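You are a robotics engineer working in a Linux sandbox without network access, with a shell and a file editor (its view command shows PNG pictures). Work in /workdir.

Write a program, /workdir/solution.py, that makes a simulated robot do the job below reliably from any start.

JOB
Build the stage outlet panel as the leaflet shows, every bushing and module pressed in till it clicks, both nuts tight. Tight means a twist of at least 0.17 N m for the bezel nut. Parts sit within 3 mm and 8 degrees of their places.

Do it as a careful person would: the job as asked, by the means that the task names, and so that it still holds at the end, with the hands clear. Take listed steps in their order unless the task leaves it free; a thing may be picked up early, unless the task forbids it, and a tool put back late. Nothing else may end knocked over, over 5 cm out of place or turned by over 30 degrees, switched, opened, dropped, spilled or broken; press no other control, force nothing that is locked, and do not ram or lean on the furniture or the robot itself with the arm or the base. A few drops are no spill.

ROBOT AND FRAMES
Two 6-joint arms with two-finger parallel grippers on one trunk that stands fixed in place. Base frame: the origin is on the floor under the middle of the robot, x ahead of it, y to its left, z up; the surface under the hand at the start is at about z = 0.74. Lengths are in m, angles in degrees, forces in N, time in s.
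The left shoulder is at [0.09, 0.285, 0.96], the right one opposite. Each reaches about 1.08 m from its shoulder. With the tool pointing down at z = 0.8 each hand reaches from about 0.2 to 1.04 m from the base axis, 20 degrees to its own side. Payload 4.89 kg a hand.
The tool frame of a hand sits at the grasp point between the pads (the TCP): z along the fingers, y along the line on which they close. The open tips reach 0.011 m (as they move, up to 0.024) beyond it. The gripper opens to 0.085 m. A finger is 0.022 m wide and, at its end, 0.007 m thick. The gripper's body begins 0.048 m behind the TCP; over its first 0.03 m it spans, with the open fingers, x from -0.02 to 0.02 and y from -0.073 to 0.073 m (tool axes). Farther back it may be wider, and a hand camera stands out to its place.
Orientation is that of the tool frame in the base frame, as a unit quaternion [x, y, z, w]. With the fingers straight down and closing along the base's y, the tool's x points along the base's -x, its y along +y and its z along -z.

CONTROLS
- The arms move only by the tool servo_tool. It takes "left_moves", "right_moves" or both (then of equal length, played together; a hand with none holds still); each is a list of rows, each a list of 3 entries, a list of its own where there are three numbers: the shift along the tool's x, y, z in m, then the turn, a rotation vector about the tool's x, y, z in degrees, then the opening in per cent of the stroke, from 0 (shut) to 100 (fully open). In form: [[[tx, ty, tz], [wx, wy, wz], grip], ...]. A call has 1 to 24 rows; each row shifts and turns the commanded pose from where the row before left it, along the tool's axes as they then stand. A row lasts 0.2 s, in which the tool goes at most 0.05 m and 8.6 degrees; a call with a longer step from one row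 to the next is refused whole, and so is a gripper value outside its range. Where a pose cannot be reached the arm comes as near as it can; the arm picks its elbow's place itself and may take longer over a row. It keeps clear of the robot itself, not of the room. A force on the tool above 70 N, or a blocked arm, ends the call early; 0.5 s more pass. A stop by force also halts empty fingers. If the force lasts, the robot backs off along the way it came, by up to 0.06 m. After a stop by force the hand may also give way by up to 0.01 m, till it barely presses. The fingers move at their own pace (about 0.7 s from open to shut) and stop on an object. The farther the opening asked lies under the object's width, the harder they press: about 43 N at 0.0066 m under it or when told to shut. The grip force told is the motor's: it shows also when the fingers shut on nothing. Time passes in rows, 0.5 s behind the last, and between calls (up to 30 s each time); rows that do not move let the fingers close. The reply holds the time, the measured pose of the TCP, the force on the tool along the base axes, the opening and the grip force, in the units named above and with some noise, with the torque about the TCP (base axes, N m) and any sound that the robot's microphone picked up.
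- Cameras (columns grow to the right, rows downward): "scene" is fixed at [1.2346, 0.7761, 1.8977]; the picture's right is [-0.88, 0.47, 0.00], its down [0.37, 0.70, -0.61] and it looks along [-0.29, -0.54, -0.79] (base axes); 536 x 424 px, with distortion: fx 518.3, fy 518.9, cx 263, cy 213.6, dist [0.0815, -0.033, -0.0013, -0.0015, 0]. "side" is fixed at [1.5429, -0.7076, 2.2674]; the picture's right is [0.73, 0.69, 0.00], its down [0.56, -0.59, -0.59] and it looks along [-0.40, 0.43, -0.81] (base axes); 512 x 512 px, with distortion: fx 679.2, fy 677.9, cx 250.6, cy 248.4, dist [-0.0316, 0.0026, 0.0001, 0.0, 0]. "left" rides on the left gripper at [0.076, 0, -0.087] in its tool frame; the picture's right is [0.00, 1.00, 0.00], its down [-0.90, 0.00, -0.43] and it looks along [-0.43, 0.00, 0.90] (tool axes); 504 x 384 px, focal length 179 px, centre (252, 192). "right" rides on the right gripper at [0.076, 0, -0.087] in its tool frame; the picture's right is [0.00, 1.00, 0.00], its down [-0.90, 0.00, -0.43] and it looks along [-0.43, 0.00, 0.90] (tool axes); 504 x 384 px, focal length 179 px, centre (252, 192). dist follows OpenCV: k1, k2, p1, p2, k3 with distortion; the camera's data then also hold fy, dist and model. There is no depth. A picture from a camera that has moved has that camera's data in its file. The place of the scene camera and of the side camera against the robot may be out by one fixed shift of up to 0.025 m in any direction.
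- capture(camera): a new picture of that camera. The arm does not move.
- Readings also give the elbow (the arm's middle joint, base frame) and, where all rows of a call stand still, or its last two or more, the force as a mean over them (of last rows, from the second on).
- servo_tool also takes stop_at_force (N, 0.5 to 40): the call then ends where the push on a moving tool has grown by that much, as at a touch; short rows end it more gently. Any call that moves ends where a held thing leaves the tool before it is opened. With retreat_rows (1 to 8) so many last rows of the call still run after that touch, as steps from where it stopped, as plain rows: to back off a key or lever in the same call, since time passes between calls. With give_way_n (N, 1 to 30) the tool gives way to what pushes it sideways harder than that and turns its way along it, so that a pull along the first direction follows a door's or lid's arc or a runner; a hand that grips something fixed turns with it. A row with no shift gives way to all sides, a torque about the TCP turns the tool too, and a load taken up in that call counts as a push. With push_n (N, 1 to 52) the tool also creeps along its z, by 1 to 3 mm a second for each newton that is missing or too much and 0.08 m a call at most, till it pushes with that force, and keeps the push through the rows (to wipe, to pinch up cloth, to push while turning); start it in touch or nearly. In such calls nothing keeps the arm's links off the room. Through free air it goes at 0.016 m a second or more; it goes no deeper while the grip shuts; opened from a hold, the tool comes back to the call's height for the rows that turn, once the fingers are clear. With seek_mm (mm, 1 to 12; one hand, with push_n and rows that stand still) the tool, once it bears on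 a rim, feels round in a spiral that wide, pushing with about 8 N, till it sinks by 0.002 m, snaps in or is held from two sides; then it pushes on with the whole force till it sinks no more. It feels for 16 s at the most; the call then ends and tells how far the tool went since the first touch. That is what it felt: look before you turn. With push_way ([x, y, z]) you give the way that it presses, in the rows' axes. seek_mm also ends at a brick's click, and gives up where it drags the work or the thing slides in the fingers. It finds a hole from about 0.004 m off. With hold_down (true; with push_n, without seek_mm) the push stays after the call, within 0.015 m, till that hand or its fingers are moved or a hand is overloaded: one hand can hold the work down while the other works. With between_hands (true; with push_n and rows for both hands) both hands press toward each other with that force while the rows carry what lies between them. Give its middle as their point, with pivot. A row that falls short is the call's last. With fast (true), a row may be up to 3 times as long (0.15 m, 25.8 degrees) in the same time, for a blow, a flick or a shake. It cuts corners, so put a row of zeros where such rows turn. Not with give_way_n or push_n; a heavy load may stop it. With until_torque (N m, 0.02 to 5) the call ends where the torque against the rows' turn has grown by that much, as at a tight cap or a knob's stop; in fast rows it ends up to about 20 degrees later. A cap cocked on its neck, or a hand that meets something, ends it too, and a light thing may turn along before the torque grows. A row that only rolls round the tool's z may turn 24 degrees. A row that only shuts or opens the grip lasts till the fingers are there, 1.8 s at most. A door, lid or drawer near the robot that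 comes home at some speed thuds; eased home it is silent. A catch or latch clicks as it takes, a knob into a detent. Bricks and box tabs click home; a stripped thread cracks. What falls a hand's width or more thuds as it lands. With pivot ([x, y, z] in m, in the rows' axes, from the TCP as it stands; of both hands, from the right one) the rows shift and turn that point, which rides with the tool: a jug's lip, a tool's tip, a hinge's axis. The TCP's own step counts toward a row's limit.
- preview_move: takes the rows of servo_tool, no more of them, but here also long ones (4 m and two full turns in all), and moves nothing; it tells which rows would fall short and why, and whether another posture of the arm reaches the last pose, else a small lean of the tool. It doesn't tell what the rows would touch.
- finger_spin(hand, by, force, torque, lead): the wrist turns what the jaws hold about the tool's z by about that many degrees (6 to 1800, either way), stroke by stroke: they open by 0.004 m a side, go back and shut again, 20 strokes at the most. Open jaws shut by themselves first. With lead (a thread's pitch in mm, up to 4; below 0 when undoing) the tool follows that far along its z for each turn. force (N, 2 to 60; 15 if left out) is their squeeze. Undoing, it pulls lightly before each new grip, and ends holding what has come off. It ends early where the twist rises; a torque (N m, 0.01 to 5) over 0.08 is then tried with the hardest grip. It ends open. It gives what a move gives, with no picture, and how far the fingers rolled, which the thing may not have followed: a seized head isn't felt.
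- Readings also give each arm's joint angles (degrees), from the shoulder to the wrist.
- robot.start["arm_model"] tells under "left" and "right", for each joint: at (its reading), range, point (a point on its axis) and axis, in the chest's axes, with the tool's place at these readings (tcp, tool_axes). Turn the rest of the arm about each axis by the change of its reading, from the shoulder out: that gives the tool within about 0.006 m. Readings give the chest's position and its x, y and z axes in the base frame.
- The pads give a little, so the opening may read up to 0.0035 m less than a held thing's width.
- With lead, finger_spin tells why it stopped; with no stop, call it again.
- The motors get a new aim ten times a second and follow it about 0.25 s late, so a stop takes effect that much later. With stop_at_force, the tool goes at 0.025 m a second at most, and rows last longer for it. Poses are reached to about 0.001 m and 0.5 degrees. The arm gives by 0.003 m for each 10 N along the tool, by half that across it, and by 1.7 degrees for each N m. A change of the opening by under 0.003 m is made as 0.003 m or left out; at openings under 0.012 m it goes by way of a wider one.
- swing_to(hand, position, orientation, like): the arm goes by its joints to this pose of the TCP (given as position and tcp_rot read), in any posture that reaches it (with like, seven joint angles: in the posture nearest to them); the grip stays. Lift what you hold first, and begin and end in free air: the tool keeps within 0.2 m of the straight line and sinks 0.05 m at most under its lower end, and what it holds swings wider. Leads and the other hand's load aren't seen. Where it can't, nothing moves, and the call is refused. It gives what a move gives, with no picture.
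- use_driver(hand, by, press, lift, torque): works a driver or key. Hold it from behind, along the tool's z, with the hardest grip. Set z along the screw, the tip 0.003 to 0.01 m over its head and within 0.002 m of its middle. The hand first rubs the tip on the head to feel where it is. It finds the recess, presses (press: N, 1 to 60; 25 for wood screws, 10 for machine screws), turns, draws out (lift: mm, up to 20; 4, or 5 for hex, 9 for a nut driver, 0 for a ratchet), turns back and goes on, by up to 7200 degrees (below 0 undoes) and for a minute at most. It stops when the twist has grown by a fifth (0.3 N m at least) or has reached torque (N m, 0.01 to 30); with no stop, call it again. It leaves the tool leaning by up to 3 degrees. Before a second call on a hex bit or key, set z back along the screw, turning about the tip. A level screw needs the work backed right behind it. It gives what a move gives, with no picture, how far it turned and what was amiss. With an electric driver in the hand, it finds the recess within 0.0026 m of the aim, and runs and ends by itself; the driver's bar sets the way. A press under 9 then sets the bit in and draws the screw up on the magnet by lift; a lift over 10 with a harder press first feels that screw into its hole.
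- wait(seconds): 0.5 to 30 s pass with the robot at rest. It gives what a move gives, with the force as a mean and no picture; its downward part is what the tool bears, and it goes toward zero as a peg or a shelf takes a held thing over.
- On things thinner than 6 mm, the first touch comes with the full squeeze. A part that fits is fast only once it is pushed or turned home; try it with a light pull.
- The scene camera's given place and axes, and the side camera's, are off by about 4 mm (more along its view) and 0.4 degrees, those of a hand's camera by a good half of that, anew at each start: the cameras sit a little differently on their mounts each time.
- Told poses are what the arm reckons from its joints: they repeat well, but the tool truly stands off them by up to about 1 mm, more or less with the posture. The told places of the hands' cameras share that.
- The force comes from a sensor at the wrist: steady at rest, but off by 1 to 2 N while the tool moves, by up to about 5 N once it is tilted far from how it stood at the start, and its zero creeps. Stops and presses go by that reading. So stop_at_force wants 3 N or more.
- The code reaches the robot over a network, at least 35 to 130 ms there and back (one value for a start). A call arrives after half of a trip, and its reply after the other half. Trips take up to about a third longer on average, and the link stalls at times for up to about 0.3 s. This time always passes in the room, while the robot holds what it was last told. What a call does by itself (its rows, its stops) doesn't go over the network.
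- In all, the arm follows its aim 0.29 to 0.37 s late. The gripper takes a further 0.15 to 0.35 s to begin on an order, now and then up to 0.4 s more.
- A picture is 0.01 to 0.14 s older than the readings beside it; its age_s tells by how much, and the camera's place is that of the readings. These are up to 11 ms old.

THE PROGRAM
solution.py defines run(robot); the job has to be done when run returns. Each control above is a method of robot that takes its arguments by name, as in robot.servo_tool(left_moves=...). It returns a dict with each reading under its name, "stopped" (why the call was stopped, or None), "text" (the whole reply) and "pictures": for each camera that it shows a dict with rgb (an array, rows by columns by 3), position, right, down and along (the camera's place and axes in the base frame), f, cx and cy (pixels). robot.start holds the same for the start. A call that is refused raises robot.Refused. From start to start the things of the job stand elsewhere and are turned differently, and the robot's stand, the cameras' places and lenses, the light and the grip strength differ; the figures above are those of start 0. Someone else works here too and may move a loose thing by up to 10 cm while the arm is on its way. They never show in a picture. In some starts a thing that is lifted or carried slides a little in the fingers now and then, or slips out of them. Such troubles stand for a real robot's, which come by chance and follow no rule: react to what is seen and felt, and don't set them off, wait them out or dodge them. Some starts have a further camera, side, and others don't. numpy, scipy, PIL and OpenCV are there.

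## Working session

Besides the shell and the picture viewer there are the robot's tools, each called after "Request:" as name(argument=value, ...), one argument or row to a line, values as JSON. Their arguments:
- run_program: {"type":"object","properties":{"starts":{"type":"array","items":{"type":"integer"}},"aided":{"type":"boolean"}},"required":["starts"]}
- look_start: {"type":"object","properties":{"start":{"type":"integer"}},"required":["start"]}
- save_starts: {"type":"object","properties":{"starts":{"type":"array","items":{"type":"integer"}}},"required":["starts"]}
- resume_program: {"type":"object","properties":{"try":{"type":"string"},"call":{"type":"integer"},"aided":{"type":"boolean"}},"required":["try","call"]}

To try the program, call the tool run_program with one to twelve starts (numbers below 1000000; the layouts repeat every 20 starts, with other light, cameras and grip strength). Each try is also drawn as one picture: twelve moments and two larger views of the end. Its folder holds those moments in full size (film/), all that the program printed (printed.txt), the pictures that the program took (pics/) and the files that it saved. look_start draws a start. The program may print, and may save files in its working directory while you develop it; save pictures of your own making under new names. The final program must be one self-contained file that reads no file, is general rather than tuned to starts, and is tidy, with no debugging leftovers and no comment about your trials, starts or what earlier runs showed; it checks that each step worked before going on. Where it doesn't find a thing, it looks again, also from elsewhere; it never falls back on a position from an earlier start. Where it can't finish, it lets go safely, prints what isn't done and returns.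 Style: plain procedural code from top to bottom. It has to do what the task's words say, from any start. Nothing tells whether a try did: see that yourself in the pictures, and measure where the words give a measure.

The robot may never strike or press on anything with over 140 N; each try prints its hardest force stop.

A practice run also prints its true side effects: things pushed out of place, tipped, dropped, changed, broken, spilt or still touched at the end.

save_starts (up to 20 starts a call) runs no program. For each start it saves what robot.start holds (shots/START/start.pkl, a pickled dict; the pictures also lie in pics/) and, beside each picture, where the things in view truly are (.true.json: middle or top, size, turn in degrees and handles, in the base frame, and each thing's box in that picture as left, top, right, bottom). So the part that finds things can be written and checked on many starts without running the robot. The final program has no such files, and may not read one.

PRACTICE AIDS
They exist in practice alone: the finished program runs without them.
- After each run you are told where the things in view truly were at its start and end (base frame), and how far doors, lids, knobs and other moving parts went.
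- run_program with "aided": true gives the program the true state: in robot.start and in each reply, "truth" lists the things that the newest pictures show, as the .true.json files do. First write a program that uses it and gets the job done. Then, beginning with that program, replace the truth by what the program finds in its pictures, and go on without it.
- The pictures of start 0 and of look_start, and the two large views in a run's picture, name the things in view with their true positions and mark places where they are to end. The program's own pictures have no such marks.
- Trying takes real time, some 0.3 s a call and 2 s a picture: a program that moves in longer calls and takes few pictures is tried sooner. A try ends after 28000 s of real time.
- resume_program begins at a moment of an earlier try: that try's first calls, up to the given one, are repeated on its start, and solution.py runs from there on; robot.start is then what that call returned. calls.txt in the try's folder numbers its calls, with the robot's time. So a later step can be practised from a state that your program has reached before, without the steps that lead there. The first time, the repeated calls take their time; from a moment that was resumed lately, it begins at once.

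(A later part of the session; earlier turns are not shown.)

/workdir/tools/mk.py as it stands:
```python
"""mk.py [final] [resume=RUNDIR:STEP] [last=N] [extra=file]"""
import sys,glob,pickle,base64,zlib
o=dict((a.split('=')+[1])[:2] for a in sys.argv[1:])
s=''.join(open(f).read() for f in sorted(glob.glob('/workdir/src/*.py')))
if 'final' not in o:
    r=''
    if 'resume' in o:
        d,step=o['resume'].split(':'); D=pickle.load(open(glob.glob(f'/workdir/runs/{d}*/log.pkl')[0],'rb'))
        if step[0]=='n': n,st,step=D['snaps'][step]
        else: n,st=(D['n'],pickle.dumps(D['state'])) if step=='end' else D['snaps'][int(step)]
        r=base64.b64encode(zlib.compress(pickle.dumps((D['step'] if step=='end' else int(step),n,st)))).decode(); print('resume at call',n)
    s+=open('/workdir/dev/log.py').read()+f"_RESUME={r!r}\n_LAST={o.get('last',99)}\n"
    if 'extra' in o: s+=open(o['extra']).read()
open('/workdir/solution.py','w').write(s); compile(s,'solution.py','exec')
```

```bash
cd /workdir && cat src/70_looking.py; 
```

```text
# ------------------------------------------------------------------ looking

def look_from(hand, x, y, z, yaw=0, lean_x=0, lean_y=0):
    """A picture from near a pose given as for the left hand; the right hand takes its mirror image."""
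    side = SIDE[hand]
    for aside in range(0, 200, 15):
        pose = tool_pose(x, side * (y + aside), z + aside / 3, side * yaw, lean_x, side * lean_y)
        if strain(hand, pose) < 3.5 and room(apply(pose, hand_skin(85))) > 20:
            break
    travel(hand, pose, 85)
    return look(hand)


def look_round(point, away):
    """Up to three pictures of a point from different sides."""
    options, heights, points = {hand: [] for hand in SIDE}, skyline(30), hand_skin(85)
    for yaw, lean_x, lean_y in product((0, 70, -70, 140, -140), (-20, 0, 20, 40), (-28, 0, 28)):
        for extra in (0, 15, 30, 45, 70):
            pose = aimed_at(point, away + extra, yaw, lean_x, lean_y)
            if height_over(heights, apply(pose, points)) > 0:
                screened = any(hidden(MODELS[t["kind"]], t["pose"], [point], apply(pose, CAMERA))[0]
                               for t in things("box") + things("leaflet"))
                for hand in SIDE:
                    if strain(hand, pose) < 4 and strain(hand, raised(pose, 60)) < np.inf:
                        options[hand].append((strain(hand, pose) / 8 + abs(yaw) / 800 + extra / 300 + screened, pose))
                break
    hand, views = max(SIDE, key=lambda name: len(options[name])), []

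    def merit(option):
        return min([norm(option[1][:3, 2] - view["tool"][:3, 2]) for view in views] or [-option[1][2, 2]]) - option[0]

    while options[hand] and len(views) < 3:
        options[hand].sort(key=merit)
        pose = options[hand].pop()[1]
        if way_to(hand, pose, 85):
            travel(hand, pose, 85)
            views.append(look(hand))
    return views


def survey():
    """Finds the leaflet and the box, calibrates both cameras on the box and lists the parts."""
    state["things"], views = things("leaflet"), []
    for hand in SIDE:
        move(hand, raised(tool(hand), max(0, 1100 - tool(hand)[2, 3])), tool_pose(740, 330 * SIDE[hand], 1100), still=2)
        views.append(look(hand))
    foot = candidates(views, "leaflet", (560, 0, state["table"]), (130, 250), 1)[0][1]
    state["things"], views = [{"kind": "leaflet", "pose": foot @ twist([100, 0, 5, 0, 60, 0])}], []
    for hand in ("right", "left"):
        round_box = [look_from(hand, 820, 80, 960)]
        box = candidates(round_box, "box", (850, 0, state["table"]), (150, 200), 1)[0][1]
        state["things"] = things("leaflet") + [{"kind": "box", "pose": box}]
        x, y, z = box[0, 3], SIDE[hand] * box[1, 3], box[2, 3] + 140
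        for place in ((x - 15, y + 90, z, 90), (x + 5, y + 50, z, 0, 12), (x - 15, y + 20, z, -90, 0, -25),
                      (x - 65, y + 40, z, -150), (x - 15, y + 20, z, -150, 25, -10)):
            round_box.append(look_from(hand, *place))
        state["box"][hand] = things("box")[0]["pose"] = calibrate(hand, round_box, box)
        views += round_box[:3] + [look_from(hand, *place) for place in (
            (960, 300, 920, 0, 12), (830, 330, 930), (690, 330, 930), (760, 120, 930))]
    if norm(state["box"]["left"][:3, 3] - state["box"]["right"][:3, 3]) > 5:
        raise RuntimeError("the two cameras disagree on the box")
    state["table"] = np.mean([box[2, 3] for box in state["box"].values()])
    for kind, count in COUNTS.items():
        for score, pose in candidates(views, kind, (850, 0, state["table"]), (330, 560), count + 12):
            if score > 0.35 and len(things(kind)) < count and is_vacant(kind, pose):
                pose = raised(pose, 5.5 * (kind == "strip"))
                near = sorted(views, key=lambda view: norm(view["pose"][:3, 3] - pose[:3, 3]))[:4]
                state["things"].append({"kind": kind, "pose": fit(near, MODELS[kind], pose, (3, 3, 0, 0, 0, 3))[0]})
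    if things("strip"):
        middle = np.mean([strip["pose"][:2, 3] for strip in things("strip")], axis=0)
        pose = frame((*middle, state["table"]), yaw_of(things("strip")[0]["pose"]))
        state["things"].append({"kind": "rack", "pose": pose})
    for kind, count in COUNTS.items():
        for _ in range(count - len(things(kind))):
            state["things"].append({"kind": kind, "pose": raised(state["box"]["left"], -100), "astray": True})
    return True


def watch(view):
    """Marks the loose things that should be in plain sight but are gone."""
    for thing in loose():
        points = apply(thing["pose"], skin(MODELS[thing["kind"]][:1], 6.0))
        near = norm(points.mean(0) - view["pose"][:3, 3]) < 300
        if near and not thing.get("faint") and in_sight(view, points, around(thing)).mean() > 0.9:
            alone = singled_out(view, thing)
            clear = sample(alone["told apart"], project(view, points)).mean() > 0.6
            if clear and likeness([alone], thing["kind"], thing["pose"]) < 0.1:
                thing["astray"] = True


def sightings(views, thing, spot, reach):
    """Rough poses near a spot where views agree on a thing's colour and something bears it, the likeliest first."""
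    kind, heights, found = thing["kind"], skyline(0, thing, *things("leaflet")), []
    model, _, levels, _ = LOOKS[kind]
    cut = skin(model[:1], 6.0) * [1, 1, 0] + [0, 0, np.mean(levels)]
    leaflet = MODELS["leaflet"], things("leaflet")[0]["pose"]
    for level in (-32, -18, 0, 16, 34, 50, 66) if views else ():
        for score, pose in candidates(views, kind, (*spot, state["table"] + level), (reach, reach), 8):
            points = apply(pose, cut)
            over = points[:, 2] - heights[cells_of(points)]
            seen = sum(in_sight(view, points, [leaflet]).mean() for view in views)
            on_table = (abs(pose[:2, 3] - (820, 0)) < (330, 660)).all()
            if score > 0.15 and over.min() < 36 and over.max() > 0 and seen > len(views) / 2 and on_table:
                found.append((score, pose))
    return [pose for _, pose in sorted(found, key=lambda option: -option[0])]


def levelled(thing, pose):
    """A pose that has been found, set right where the thing lies level."""
    kind, model = thing["kind"], MODELS[thing["kind"]]
    if kind == "strip" and pose[2, 2] < 0:
        pose = pose @ twist([0, 0, model[0][4], 180, 0, 0])
    turn = turned(yaw_of(pose)) @ tilted(0, 90 * np.sign(pose[2, 1]) * lies_flat(kind, pose))
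    level = frame(middle_of(model, pose) - middle_of(model, turn)) @ turn
    return level if abs(apply(level - pose, skin(model, 8.0))).max() < 1.8 else pose


def search(thing):
    """Looks for a thing that is not where it was: first round there and on the box, then all over the table."""
    kind, model, last = thing["kind"], MODELS[thing["kind"]], thing["pose"]
    spots, tried = sorted(product((700, 980), range(-440, 441, 220)), key=lambda spot: norm(spot - last[:2, 3])), []
    tiles = product((-35, 35), (-105, -35, 35, 105)) if kind in TUMBLES else product([0], (-65, 0, 65))
    on_box = [things("box")[0]["pose"] @ frame((x, y, FLOOR)) for x, y in tiles]
    on_box.sort(key=lambda pose: norm(pose[:3, 3] - last[:3, 3]))
    heights = skyline(0, thing, *things("leaflet"))

    def views_of(spot, away):
        views = look_round(np.array([*spot, heights[cells_of(np.array([spot]))][0] + 12]), away)
        for view in views:
            watch(view)
        return [singled_out(view, thing) for view in views]

    for spot in [last[:2, 3]] + spots:
        wide, seeds = views_of(spot, 250), []
        for seed in sightings(wide, thing, spot, 170):
            if all(norm(seed[:2, 3] - other[:2, 3]) > 30 for other in tried + seeds):
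                seeds.append(seed)
        seeds, on_box = seeds[:2] + on_box, []
        for seed in seeds:
            tried.append(seed)
            close = views_of(seed[:2, 3], 115 + size_of(kind) / 2) or wide
            if close:
                thing["pose"] = (sightings(close, thing, seed[:2, 3], 30) + [seed])[-1 if kind in TUMBLES else 0]
                score, pose = recognise(close, thing, thing["pose"], last)
                # An audio module hardly stands out from its plate.
                if score > (0.7 if kind == "audio module" else 0.8):
                    pose = levelled(thing, pose)
                    if kind not in TUMBLES and pose[:3, 0] @ last[:3, 0] < 0:
                        pose = pose @ turned(180)
                    if kind in MARKS and not has_tumbled(kind, pose):
                        pose = read_face(close, kind, pose)
                    # A thing that turns up where it was doubted is just hard to make out.
                    faint = norm(middle_of(model, pose) - middle_of(model, last)) < 2
                    thing.update(pose=pose, astray=False, faint=faint)
                    return
                thing["pose"] = last
    thing["astray"] = False


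def locate(thing, views):
    """Brings a thing's pose up to date, and breaks off the step if it is not where it was expected."""
    kind, model = thing["kind"], MODELS[thing["kind"]]
    plain = is_round(kind) and not has_tumbled(kind, thing["pose"])
    leans = kind == "strip" and not lies_flat(kind, thing["pose"])
    pose, share = fit(views, model, thing["pose"], (2, 2, 0.3, 2 * leans, 0, 0 if plain else 3), around(thing))
    if share < (0.35 if thing.get("faint") else 0.62) or norm(pose[:3, 3] - thing["pose"][:3, 3]) > 5:
        thing["astray"] = True
        raise RuntimeError("the %s is not where it was" % kind)
    thing["pose"] = pose


def examine(hand, thing):
    """A picture of a thing that is about to be taken. Breaks off the step if it or another part has been moved."""
    view = look(hand)
    locate(thing, [view])
    watch(view)
    if any(part.get("astray") for part in loose()):
        raise RuntimeError("a part has been moved")
    return view


def side_view(hand, thing):
    """A picture from the idle hand of what is held over the box. The box ties the two arms' reckonings together."""
    idle = OTHER[hand]
    move(idle, aimed_at(thing["pose"][:3, 3], 260, 0, 5, 50 * SIDE[hand]), opening=40, still=2)
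    view = look(idle)
    stand_back(idle)
    covers = [(gripper(opening_of(hand)), tool(hand))]
    box = fit([view], MODELS["box"], state["box"][idle], (1, 1, 0.5, 0, 0, 0.2), covers + around(things("box")[0]))[0]
    view["pose"] = state["box"][hand] @ inv(box) @ view["pose"]
    view["covers"] += covers
    return view


def check_hold(hand, needed=0.45):
    """Measures how the held thing sits in the fingers, and gives the picture."""
    thing, view = state["held"], look(hand)
    if opening_of(hand) < state["grip"][hand] * 0.85 + 1.2:
        lose()
    model, before = MODELS[thing["kind"]], view["tool"] @ thing["in hand"]
    thing["pose"], views, turns = before, [view], not is_round(thing["kind"])
    # A hand's own camera sees a strip only edge-on.
    if thing["kind"] == "strip" and thing is state["pressed"]:
        views.append(side_view(hand, thing))
    pose, share = fit(views, model, before, (0.7, 0.7, 0.15, 0.7, 0.7, 1.5 * turns), around(thing))
    shift = norm(middle_of(model, pose) - middle_of(model, before))
    by_edges = thing["kind"] == "strip" and thing["width"] > 5
    if (share < 0.75 or shift > 1) and not by_edges:
        tips, merit = view["tool"] @ frame((0, 0, fingertip(view["opening"]))), share + 0.08 - 0.06 * shift
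        for drop, x, pitch in product((0.5, 4, 7, 10), (0, -3, 3), (0,) if thing["kind"] in TUMBLES else (0, -6, 6)):
            guess = raised(tips @ twist([x, 0, 0, 0, pitch, 0]) @ inv(tips) @ before, -drop)
            slid, agreed = fit(views, model, guess, (1, 0.5, 2, 1, 2, 1 if turns else 0.1), around(thing), tips)
            aside, tilt = (middle_of(model, slid) - middle_of(model, before))[:2], tilt_of(inv(before) @ slid)
            worth = agreed - 0.04 * norm(aside) - 0.02 * min(tilt, 4)
            if worth > merit:
                pose, share, merit = slid, agreed, worth
    if share < needed:
        raise RuntimeError("the %s sits askew in the fingers" % thing["kind"])
    if share > 0.45:
        thing["pose"], thing["in hand"] = pose, inv(view["tool"]) @ pose
    view["covers"].append((model, thing["pose"]))
    return view
```

```bash
cd /workdir && cat src/80_handling.py
```

```text
# ------------------------------------------------------------------ handling

def viewpoint(hand, at, thing, opening):
    """A pose like the one given from which the camera looks along the fingers at the thing."""
    middle = apply(inv(at) @ thing["pose"], [0, 0, MODELS[thing["kind"]][0][4]])
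    for shift in (76, 55, 35, 15, 0):
        for back in max(40, size_of(thing["kind"]) - 40) + np.arange(0, 100, 15):
            pose = at @ frame(middle - [shift, 0, back])
            in_reach = strain(hand, pose) + strain(hand, raised(pose, 20)) < np.inf
            if in_reach and room(apply(pose, hand_skin(opening))) > 10:
                return pose
    return raised(at, 40)


def clear_opening(thing, at, width):
    """An opening that frees a thing and leaves the fingers room."""
    for extra in (16 if has_tumbled(thing["kind"], thing["pose"]) else 10, 7):
        if room(apply(raised(at, 3), hand_skin(width + extra)), thing) > 3:
            return max(13, width + extra)
    return max(13, width + 4.5)


def pick(thing, hand, hold):
    """Takes a thing and lifts it a little. Gives False if it faces another way than planned."""
    kind, (grasp, width) = thing["kind"], hold
    opening = clear_opening(thing, thing["pose"] @ grasp, width)
    travel(hand, viewpoint(hand, thing["pose"] @ grasp, thing, opening), opening)
    views = [examine(hand, thing)]
    if kind in MARKS and not has_tumbled(kind, thing["pose"]):
        before, thing["pose"] = thing["pose"], read_face(views, kind, thing["pose"])
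        if abs(yaw_of(inv(before) @ thing["pose"])) > 10:
            return False
    top = apply(thing["pose"], skin(MODELS[kind], 8.0))[:, 2].max()
    height = top - apply(thing["pose"] @ grasp, hand_skin(opening))[:, 2].min() + 6
    travel(hand, raised(thing["pose"] @ grasp, height))
    locate(thing, views + [examine(hand, thing)])
    at = thing["pose"] @ grasp
    # The fingers come down in the plane of their pads.
    move(hand, frame(height * ([0, 0, 1] - at[2, 1] * at[:3, 1])) @ at, step=10)
    # A flat strip is so low that the fingertips feel for what it lies on.
    flat = lies_flat(kind, thing["pose"])
    stopped = move(hand, raised(at, -7 * flat), step=4, still=1, stop_at_force=5 if flat else 8)
    if stopped and tool(hand)[2, 3] > at[2, 3] + 2:
        thing["astray"] = True
        raise RuntimeError("the fingers met something beside the " + kind)
    if flat:
        move(hand, raised(tool(hand), 1.2), step=3, still=1)
    move(hand, opening=max(0, width - 9), still=2)
    if abs(opening_of(hand) - width + 1) > 3 or opening_of(hand) < 1.2:
        move(hand, opening=opening, still=2)
        thing["astray"] = True
        raise RuntimeError("the fingers missed the " + kind)
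    state["held"], state["pressed"] = thing, None
    thing.update({"in hand": inv(tool(hand)) @ thing["pose"], "width": width, "taken from": thing["pose"]})
    thing.setdefault("home", thing["pose"])
    # The fingers have centred it.
    thing["in hand"][1, 3] = inv(grasp)[1, 3]
    move(hand, raised(state["aim"][hand], 10), step=5, still=1)
    settle(hand)
    check_hold(hand, 0.3)
    return True


def hand_over(giver, goal):
    """Passes a strip held by its edges to the other hand, which takes it by its faces. Gives the rest of the carry."""
    strip, taker = state["held"], OTHER[giver]
    slant = things("box")[0]["pose"] @ twist([-60, 0, 120, 45 * SIDE[giver], 0, 0])
    offer, (grasp, width), end = plan_hand_over(giver, slant, goal)
    flip = inv(offer @ strip["in hand"]) @ slant
    strip["in hand"], strip["taken from"] = strip["in hand"] @ flip, strip["taken from"] @ flip
    travel(giver, offer)
    check_hold(giver, 0)
    pose = state["box"][taker] @ inv(state["box"][giver]) @ strip["pose"]
    move(taker, pose @ frame((0, 0, 70)) @ grasp, opening=16, still=2)
    settle(taker)
    pose = fit([look(taker)], MODELS["strip"], pose, (0.1, 2, 0, 0, 0, 1), axes=pose)[0]
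    move(taker, pose @ grasp, step=6, still=1, stop_at_force=10)
    off = grasp @ inv(tool(taker)) @ pose
    move(taker, opening=0, still=2)
    taken = 1.2 < opening_of(taker) < 5 and norm(off[:3, 3]) < 6
    idle = giver if taken else taker
    if taken:
        # The pads bring the strip into their own plane.
        strip["in hand"] = inv(grasp) @ twist([off[0, 3], 0, off[2, 3], 0, np.degrees(off[0, 2]), 0])
        strip["width"], state["active"] = width, taker
    move(idle, opening=opening_of(idle) + 10, still=2)
    stand_back(idle)
    if not taken:
        raise RuntimeError("the other hand missed the strip")
    return {"hand": taker, "end": end}


def carry_to(hand, pose, **options):
    return move(hand, pose @ inv(state["held"]["in hand"]), still=1, **options)


def release(hand):
    """Opens the fingers and draws them off."""
    thing, state["held"] = state["held"], None
    thing["pose"] = tool(hand) @ thing["in hand"]
    move(hand, opening=clear_opening(thing, tool(hand), thing["width"]), still=2)
    move(hand, raised(state["aim"][hand], 25), step=8, still=1)
    settle(hand)


def set_down(hand, pose):
    """Puts the held thing on the table."""
    thing, state["pressed"] = state["held"], None
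    travel(hand, raised(pose, 24 if thing["kind"] == "strip" else 10) @ inv(thing["in hand"]))
    check_hold(hand, 0)
    carry_to(hand, raised(pose, -2), step=2, stop_at_force=5)
    move(hand, tool(hand), step=3)
    release(hand)
    thing.update(pose=pose, astray=thing["kind"] not in TUMBLES and tilt_of(pose) > 15)


def insert(hand, base, place):
    """Puts the held thing into its place on another, feeling round for it, and lets go."""
    thing = state["held"]
    kind, depth, size = thing["kind"], DEPTHS[thing["kind"]], size_of(thing["kind"])
    if base["kind"] == "box":
        base["pose"] = state["box"][hand]
    travel(hand, raised(base["pose"] @ place, depth + 10) @ inv(thing["in hand"]))
    state["pressed"] = thing
    pose, share = fit([check_hold(hand)], MODELS[base["kind"]], base["pose"], (1, 1, 0.15, 0, 0, 0.4), around(base))
    if share > 0.55:
        base["pose"] = pose
    goal = base["pose"] @ place

    def height():
        return (tool(hand) @ thing["in hand"])[2, 3] - goal[2, 3]

    for count in range(32):
        reach, bearing = 0.42 * np.sqrt(count), 2.4 * count
        wiggle = 0 if is_round(kind) else reach * np.sin(1.7 * count) * 50 / size
        aim = goal @ frame((reach * np.cos(bearing), reach * np.sin(bearing), 0), wiggle)
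        carry_to(hand, raised(aim, depth + 2), step=5)
        settle(hand)
        carry_to(hand, raised(aim, depth - 4), step=1.5)
        entered = height() < depth - 2.2
        if entered:
            carry_to(hand, raised(aim, -1), step=3, stop_at_force=10)
            if height() > 3 or kind not in TUMBLES:
                check_hold(hand, 0)
            if thing.get("clicked") or height() < 3 and tilt_of(tool(hand) @ thing["in hand"]) < 500 / size:
                if kind in CLICKING:
                    press(hand, thing, 42)
                release(hand)
                thing["pose"] = frame((*thing["pose"][:2, 3], goal[2, 3]), yaw_of(thing["pose"]))
                return locate(thing, [look(hand)])
        carry_to(hand, raised(aim, depth + 2), step=6)
        if entered or count % 4 == 0:
            check_hold(hand)
    raise RuntimeError("the %s does not go in" % kind)


def press(hand, thing, force):
    """Pushes down bit by bit till a thing clicks, then eases off."""
    level, state["pressed"] = tool(hand)[2, 3], thing
    for _ in range(force // 4):
        if thing.get("clicked") or force_on(hand)[2] > force or tool(hand)[2, 3] < level - 5:
            break
        move(hand, raised(state["aim"][hand], -3), step=4, still=1)
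    move(hand, tool(hand), step=5, still=1)


def press_home(thing):
    """Presses a thing that sits in its hole with the fingertips."""
    opening = 14 * (thing["kind"] == "bushing")
    top = apply(thing["pose"], [0, 0, MODELS[thing["kind"]][0][4]])
    _, hand, at = next(touches(thing, top, opening), (np.inf, None, None))
    if not hand:
        raise RuntimeError("there is no room to press the " + thing["kind"])
    travel(hand, raised(at, 10), opening)
    move(hand, raised(at, -2), step=2, still=1, stop_at_force=6)
    press(hand, thing, 58)
    move(hand, raised(state["aim"][hand], 25), step=8, still=1)
    if not thing.get("clicked"):
        print("The %s was pressed hard, but no click was heard." % thing["kind"])


def pull(hand, at, opening, shift):
    """Slides a thing along: between the fingers if they come open, else under a light press of their tips."""
    travel(hand, raised(at, 40 if opening else 12), opening)
    touched = move(hand, raised(at, 0 if opening else -10), step=3, still=1, stop_at_force=5)
    if opening:
        move(hand, opening=0, still=2)
    if opening or touched:
        start = raised(tool(hand), 2 if opening else -1.5)
        move(hand, start, frame(shift) @ start, step=6, still=1, stop_at_force=20)
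    if opening:
        move(hand, opening=opening, still=2)
    move(hand, raised(tool(hand), 35), step=8, still=1)


def drag(thing, bound):
    """Draws a thing that has no proper hold to a better place. Tells whether there was a way within the bound."""
    shifts = plan_drag(thing)
    ways = [(max(cost, 100), hand, at, opening) for opening, point in drag_points(thing, shifts[0] / norm(shifts[0]))
            for cost, hand, at in islice(touches(thing, point, opening), 30) if cost < bound]
    for count in (6, len(shifts)):
        for (cramp, hand, at, opening), shift in product(sorted(ways, key=lambda way: way[0]), shifts[:count]):
            end = frame(shift) @ at
            if strain(hand, end, cramped=True) < cramp and room(apply(end, hand_skin(opening)), thing) > 1:
                thing["astray"] = True
                pull(hand, at, opening, shift)
                return True
    return False


def slide_leaflet(hand, by):
    """Takes the leaflet by the side edge next to a hand and slides it along the table by so much to the left."""
    leaflet, side = things("leaflet")[0], SIDE[hand]
    at = (leaflet["pose"] @ frame((-150, 192 * side, -3), -55 * side) @ tilted(90)
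          @ frame((0, 0, -fingertip(5)), 90 * side))
    outside = frame((0, 60 * side, 0))
    travel(hand, outside @ at, 45)
    if not move(hand, at, step=6, still=1, stop_at_force=5):
        move(hand, opening=0, still=2)
    taken, start = 1.2 < opening_of(hand) < 12, tool(hand)
    if taken:
        move(hand, frame((0, by, 0)) @ at, step=8, still=2, stop_at_force=20)
        moved = (tool(hand) - start)[1, 3]
        leaflet["pose"] = frame((0, moved, 0)) @ leaflet["pose"]
        state["leaflet aside"] += moved
    move(hand, opening=45, still=2)
    move(hand, outside @ state["aim"][hand], step=10, still=1)
    if not taken:
        raise RuntimeError("the fingers missed the leaflet")


def make_way(thing):
    """Slides the leaflet away from the elbow that has to stretch out for a thing. Tells whether it could."""
    leaflet, side = things("leaflet")[0], np.copysign(1, thing["pose"][1, 3])
    if thing["pose"][0, 3] < things("box")[0]["pose"][0, 3] + 70:
        return False
    foot, free = apply(leaflet["pose"] @ tilted(-60), skin([block(200, 420, 0, 6, -100)], 4.0)), 0
    while free < 170 + side * state["leaflet aside"] and room(foot - [0, side * (free + 10), 0], leaflet) > 2:
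        free += 10
    if free > 20:
        slide_leaflet("left" if side > 0 else "right", -side * free)
    return free > 20


def put_leaflet_back():
    """Tells whether the leaflet stands in its place; if not, slides it there."""
    aside = state["leaflet aside"]
    if abs(aside) > 10:
        slide_leaflet("right" if aside > 0 else "left", -aside)
    return abs(aside) <= 10


def screw(nut, tight):
    """Runs a nut down its stud: till it is tight, or else till just over the bezel. Tells whether it got there."""
    hand = min(SIDE, key=lambda name: strain(name, tool_pose(*nut["pose"][:3, 3] + [0, 0, 30])))
    seat, done = raised(state["box"][hand] @ nut["place"], -THREAD), False
    for count in range(8):
        gap = np.clip(nut["pose"][2, 3] - seat[2, 3], 0, THREAD)
        at = tool_pose(*seat[:2, 3], seat[2, 3] + gap + HOLDS["nut"][0][2] + fingertip(22))
        if count == 0:
            travel(hand, raised(at, 20), 30)
        move(hand, at, opening=30, step=8, still=1)
        by, torque = (900, TORQUE) if tight else (np.clip(360 * (gap - 1) / PITCH, 30, 900), 0.08)
        reply = note(state["robot"].finger_spin(hand=hand, by=float(by), force=20, torque=torque, lead=PITCH))
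        state["aim"][hand], state["grip"][hand] = tool(hand), opening_of(hand) / 0.85
        view = look(hand)
        pose, share = max((fit([view], MODELS["nut"], raised(seat, z), (0.2, 0.2, 1, 0, 0, 0)) for z in (0, 2, 4, 6)),
                          key=lambda option: option[1])
        if share < 0.5 and not tight:
            nut["astray"] = True
            raise RuntimeError("the nut is not on its stud")
        nut["pose"] = pose
        done = pose[2, 3] - seat[2, 3] < 1.7 and (not tight or "rose to the torque" in str(reply["stopped"]))
        if done:
            break
    move(hand, raised(state["aim"][hand], 25), step=8, still=1)
    return done
```

```bash
cd /workdir && python3 tools/mk.py final && cp solution.py solution_v11_final.py && awk 'length>120' solution.py | wc -l && wc -l solution.py && grep -n "open(\|truth\|pickle" solution.py; python3 -m pyflakes solution.py 2>&1 | head
```

```text
0
1857 solution.py
python3.13: No module named pyflakes
```

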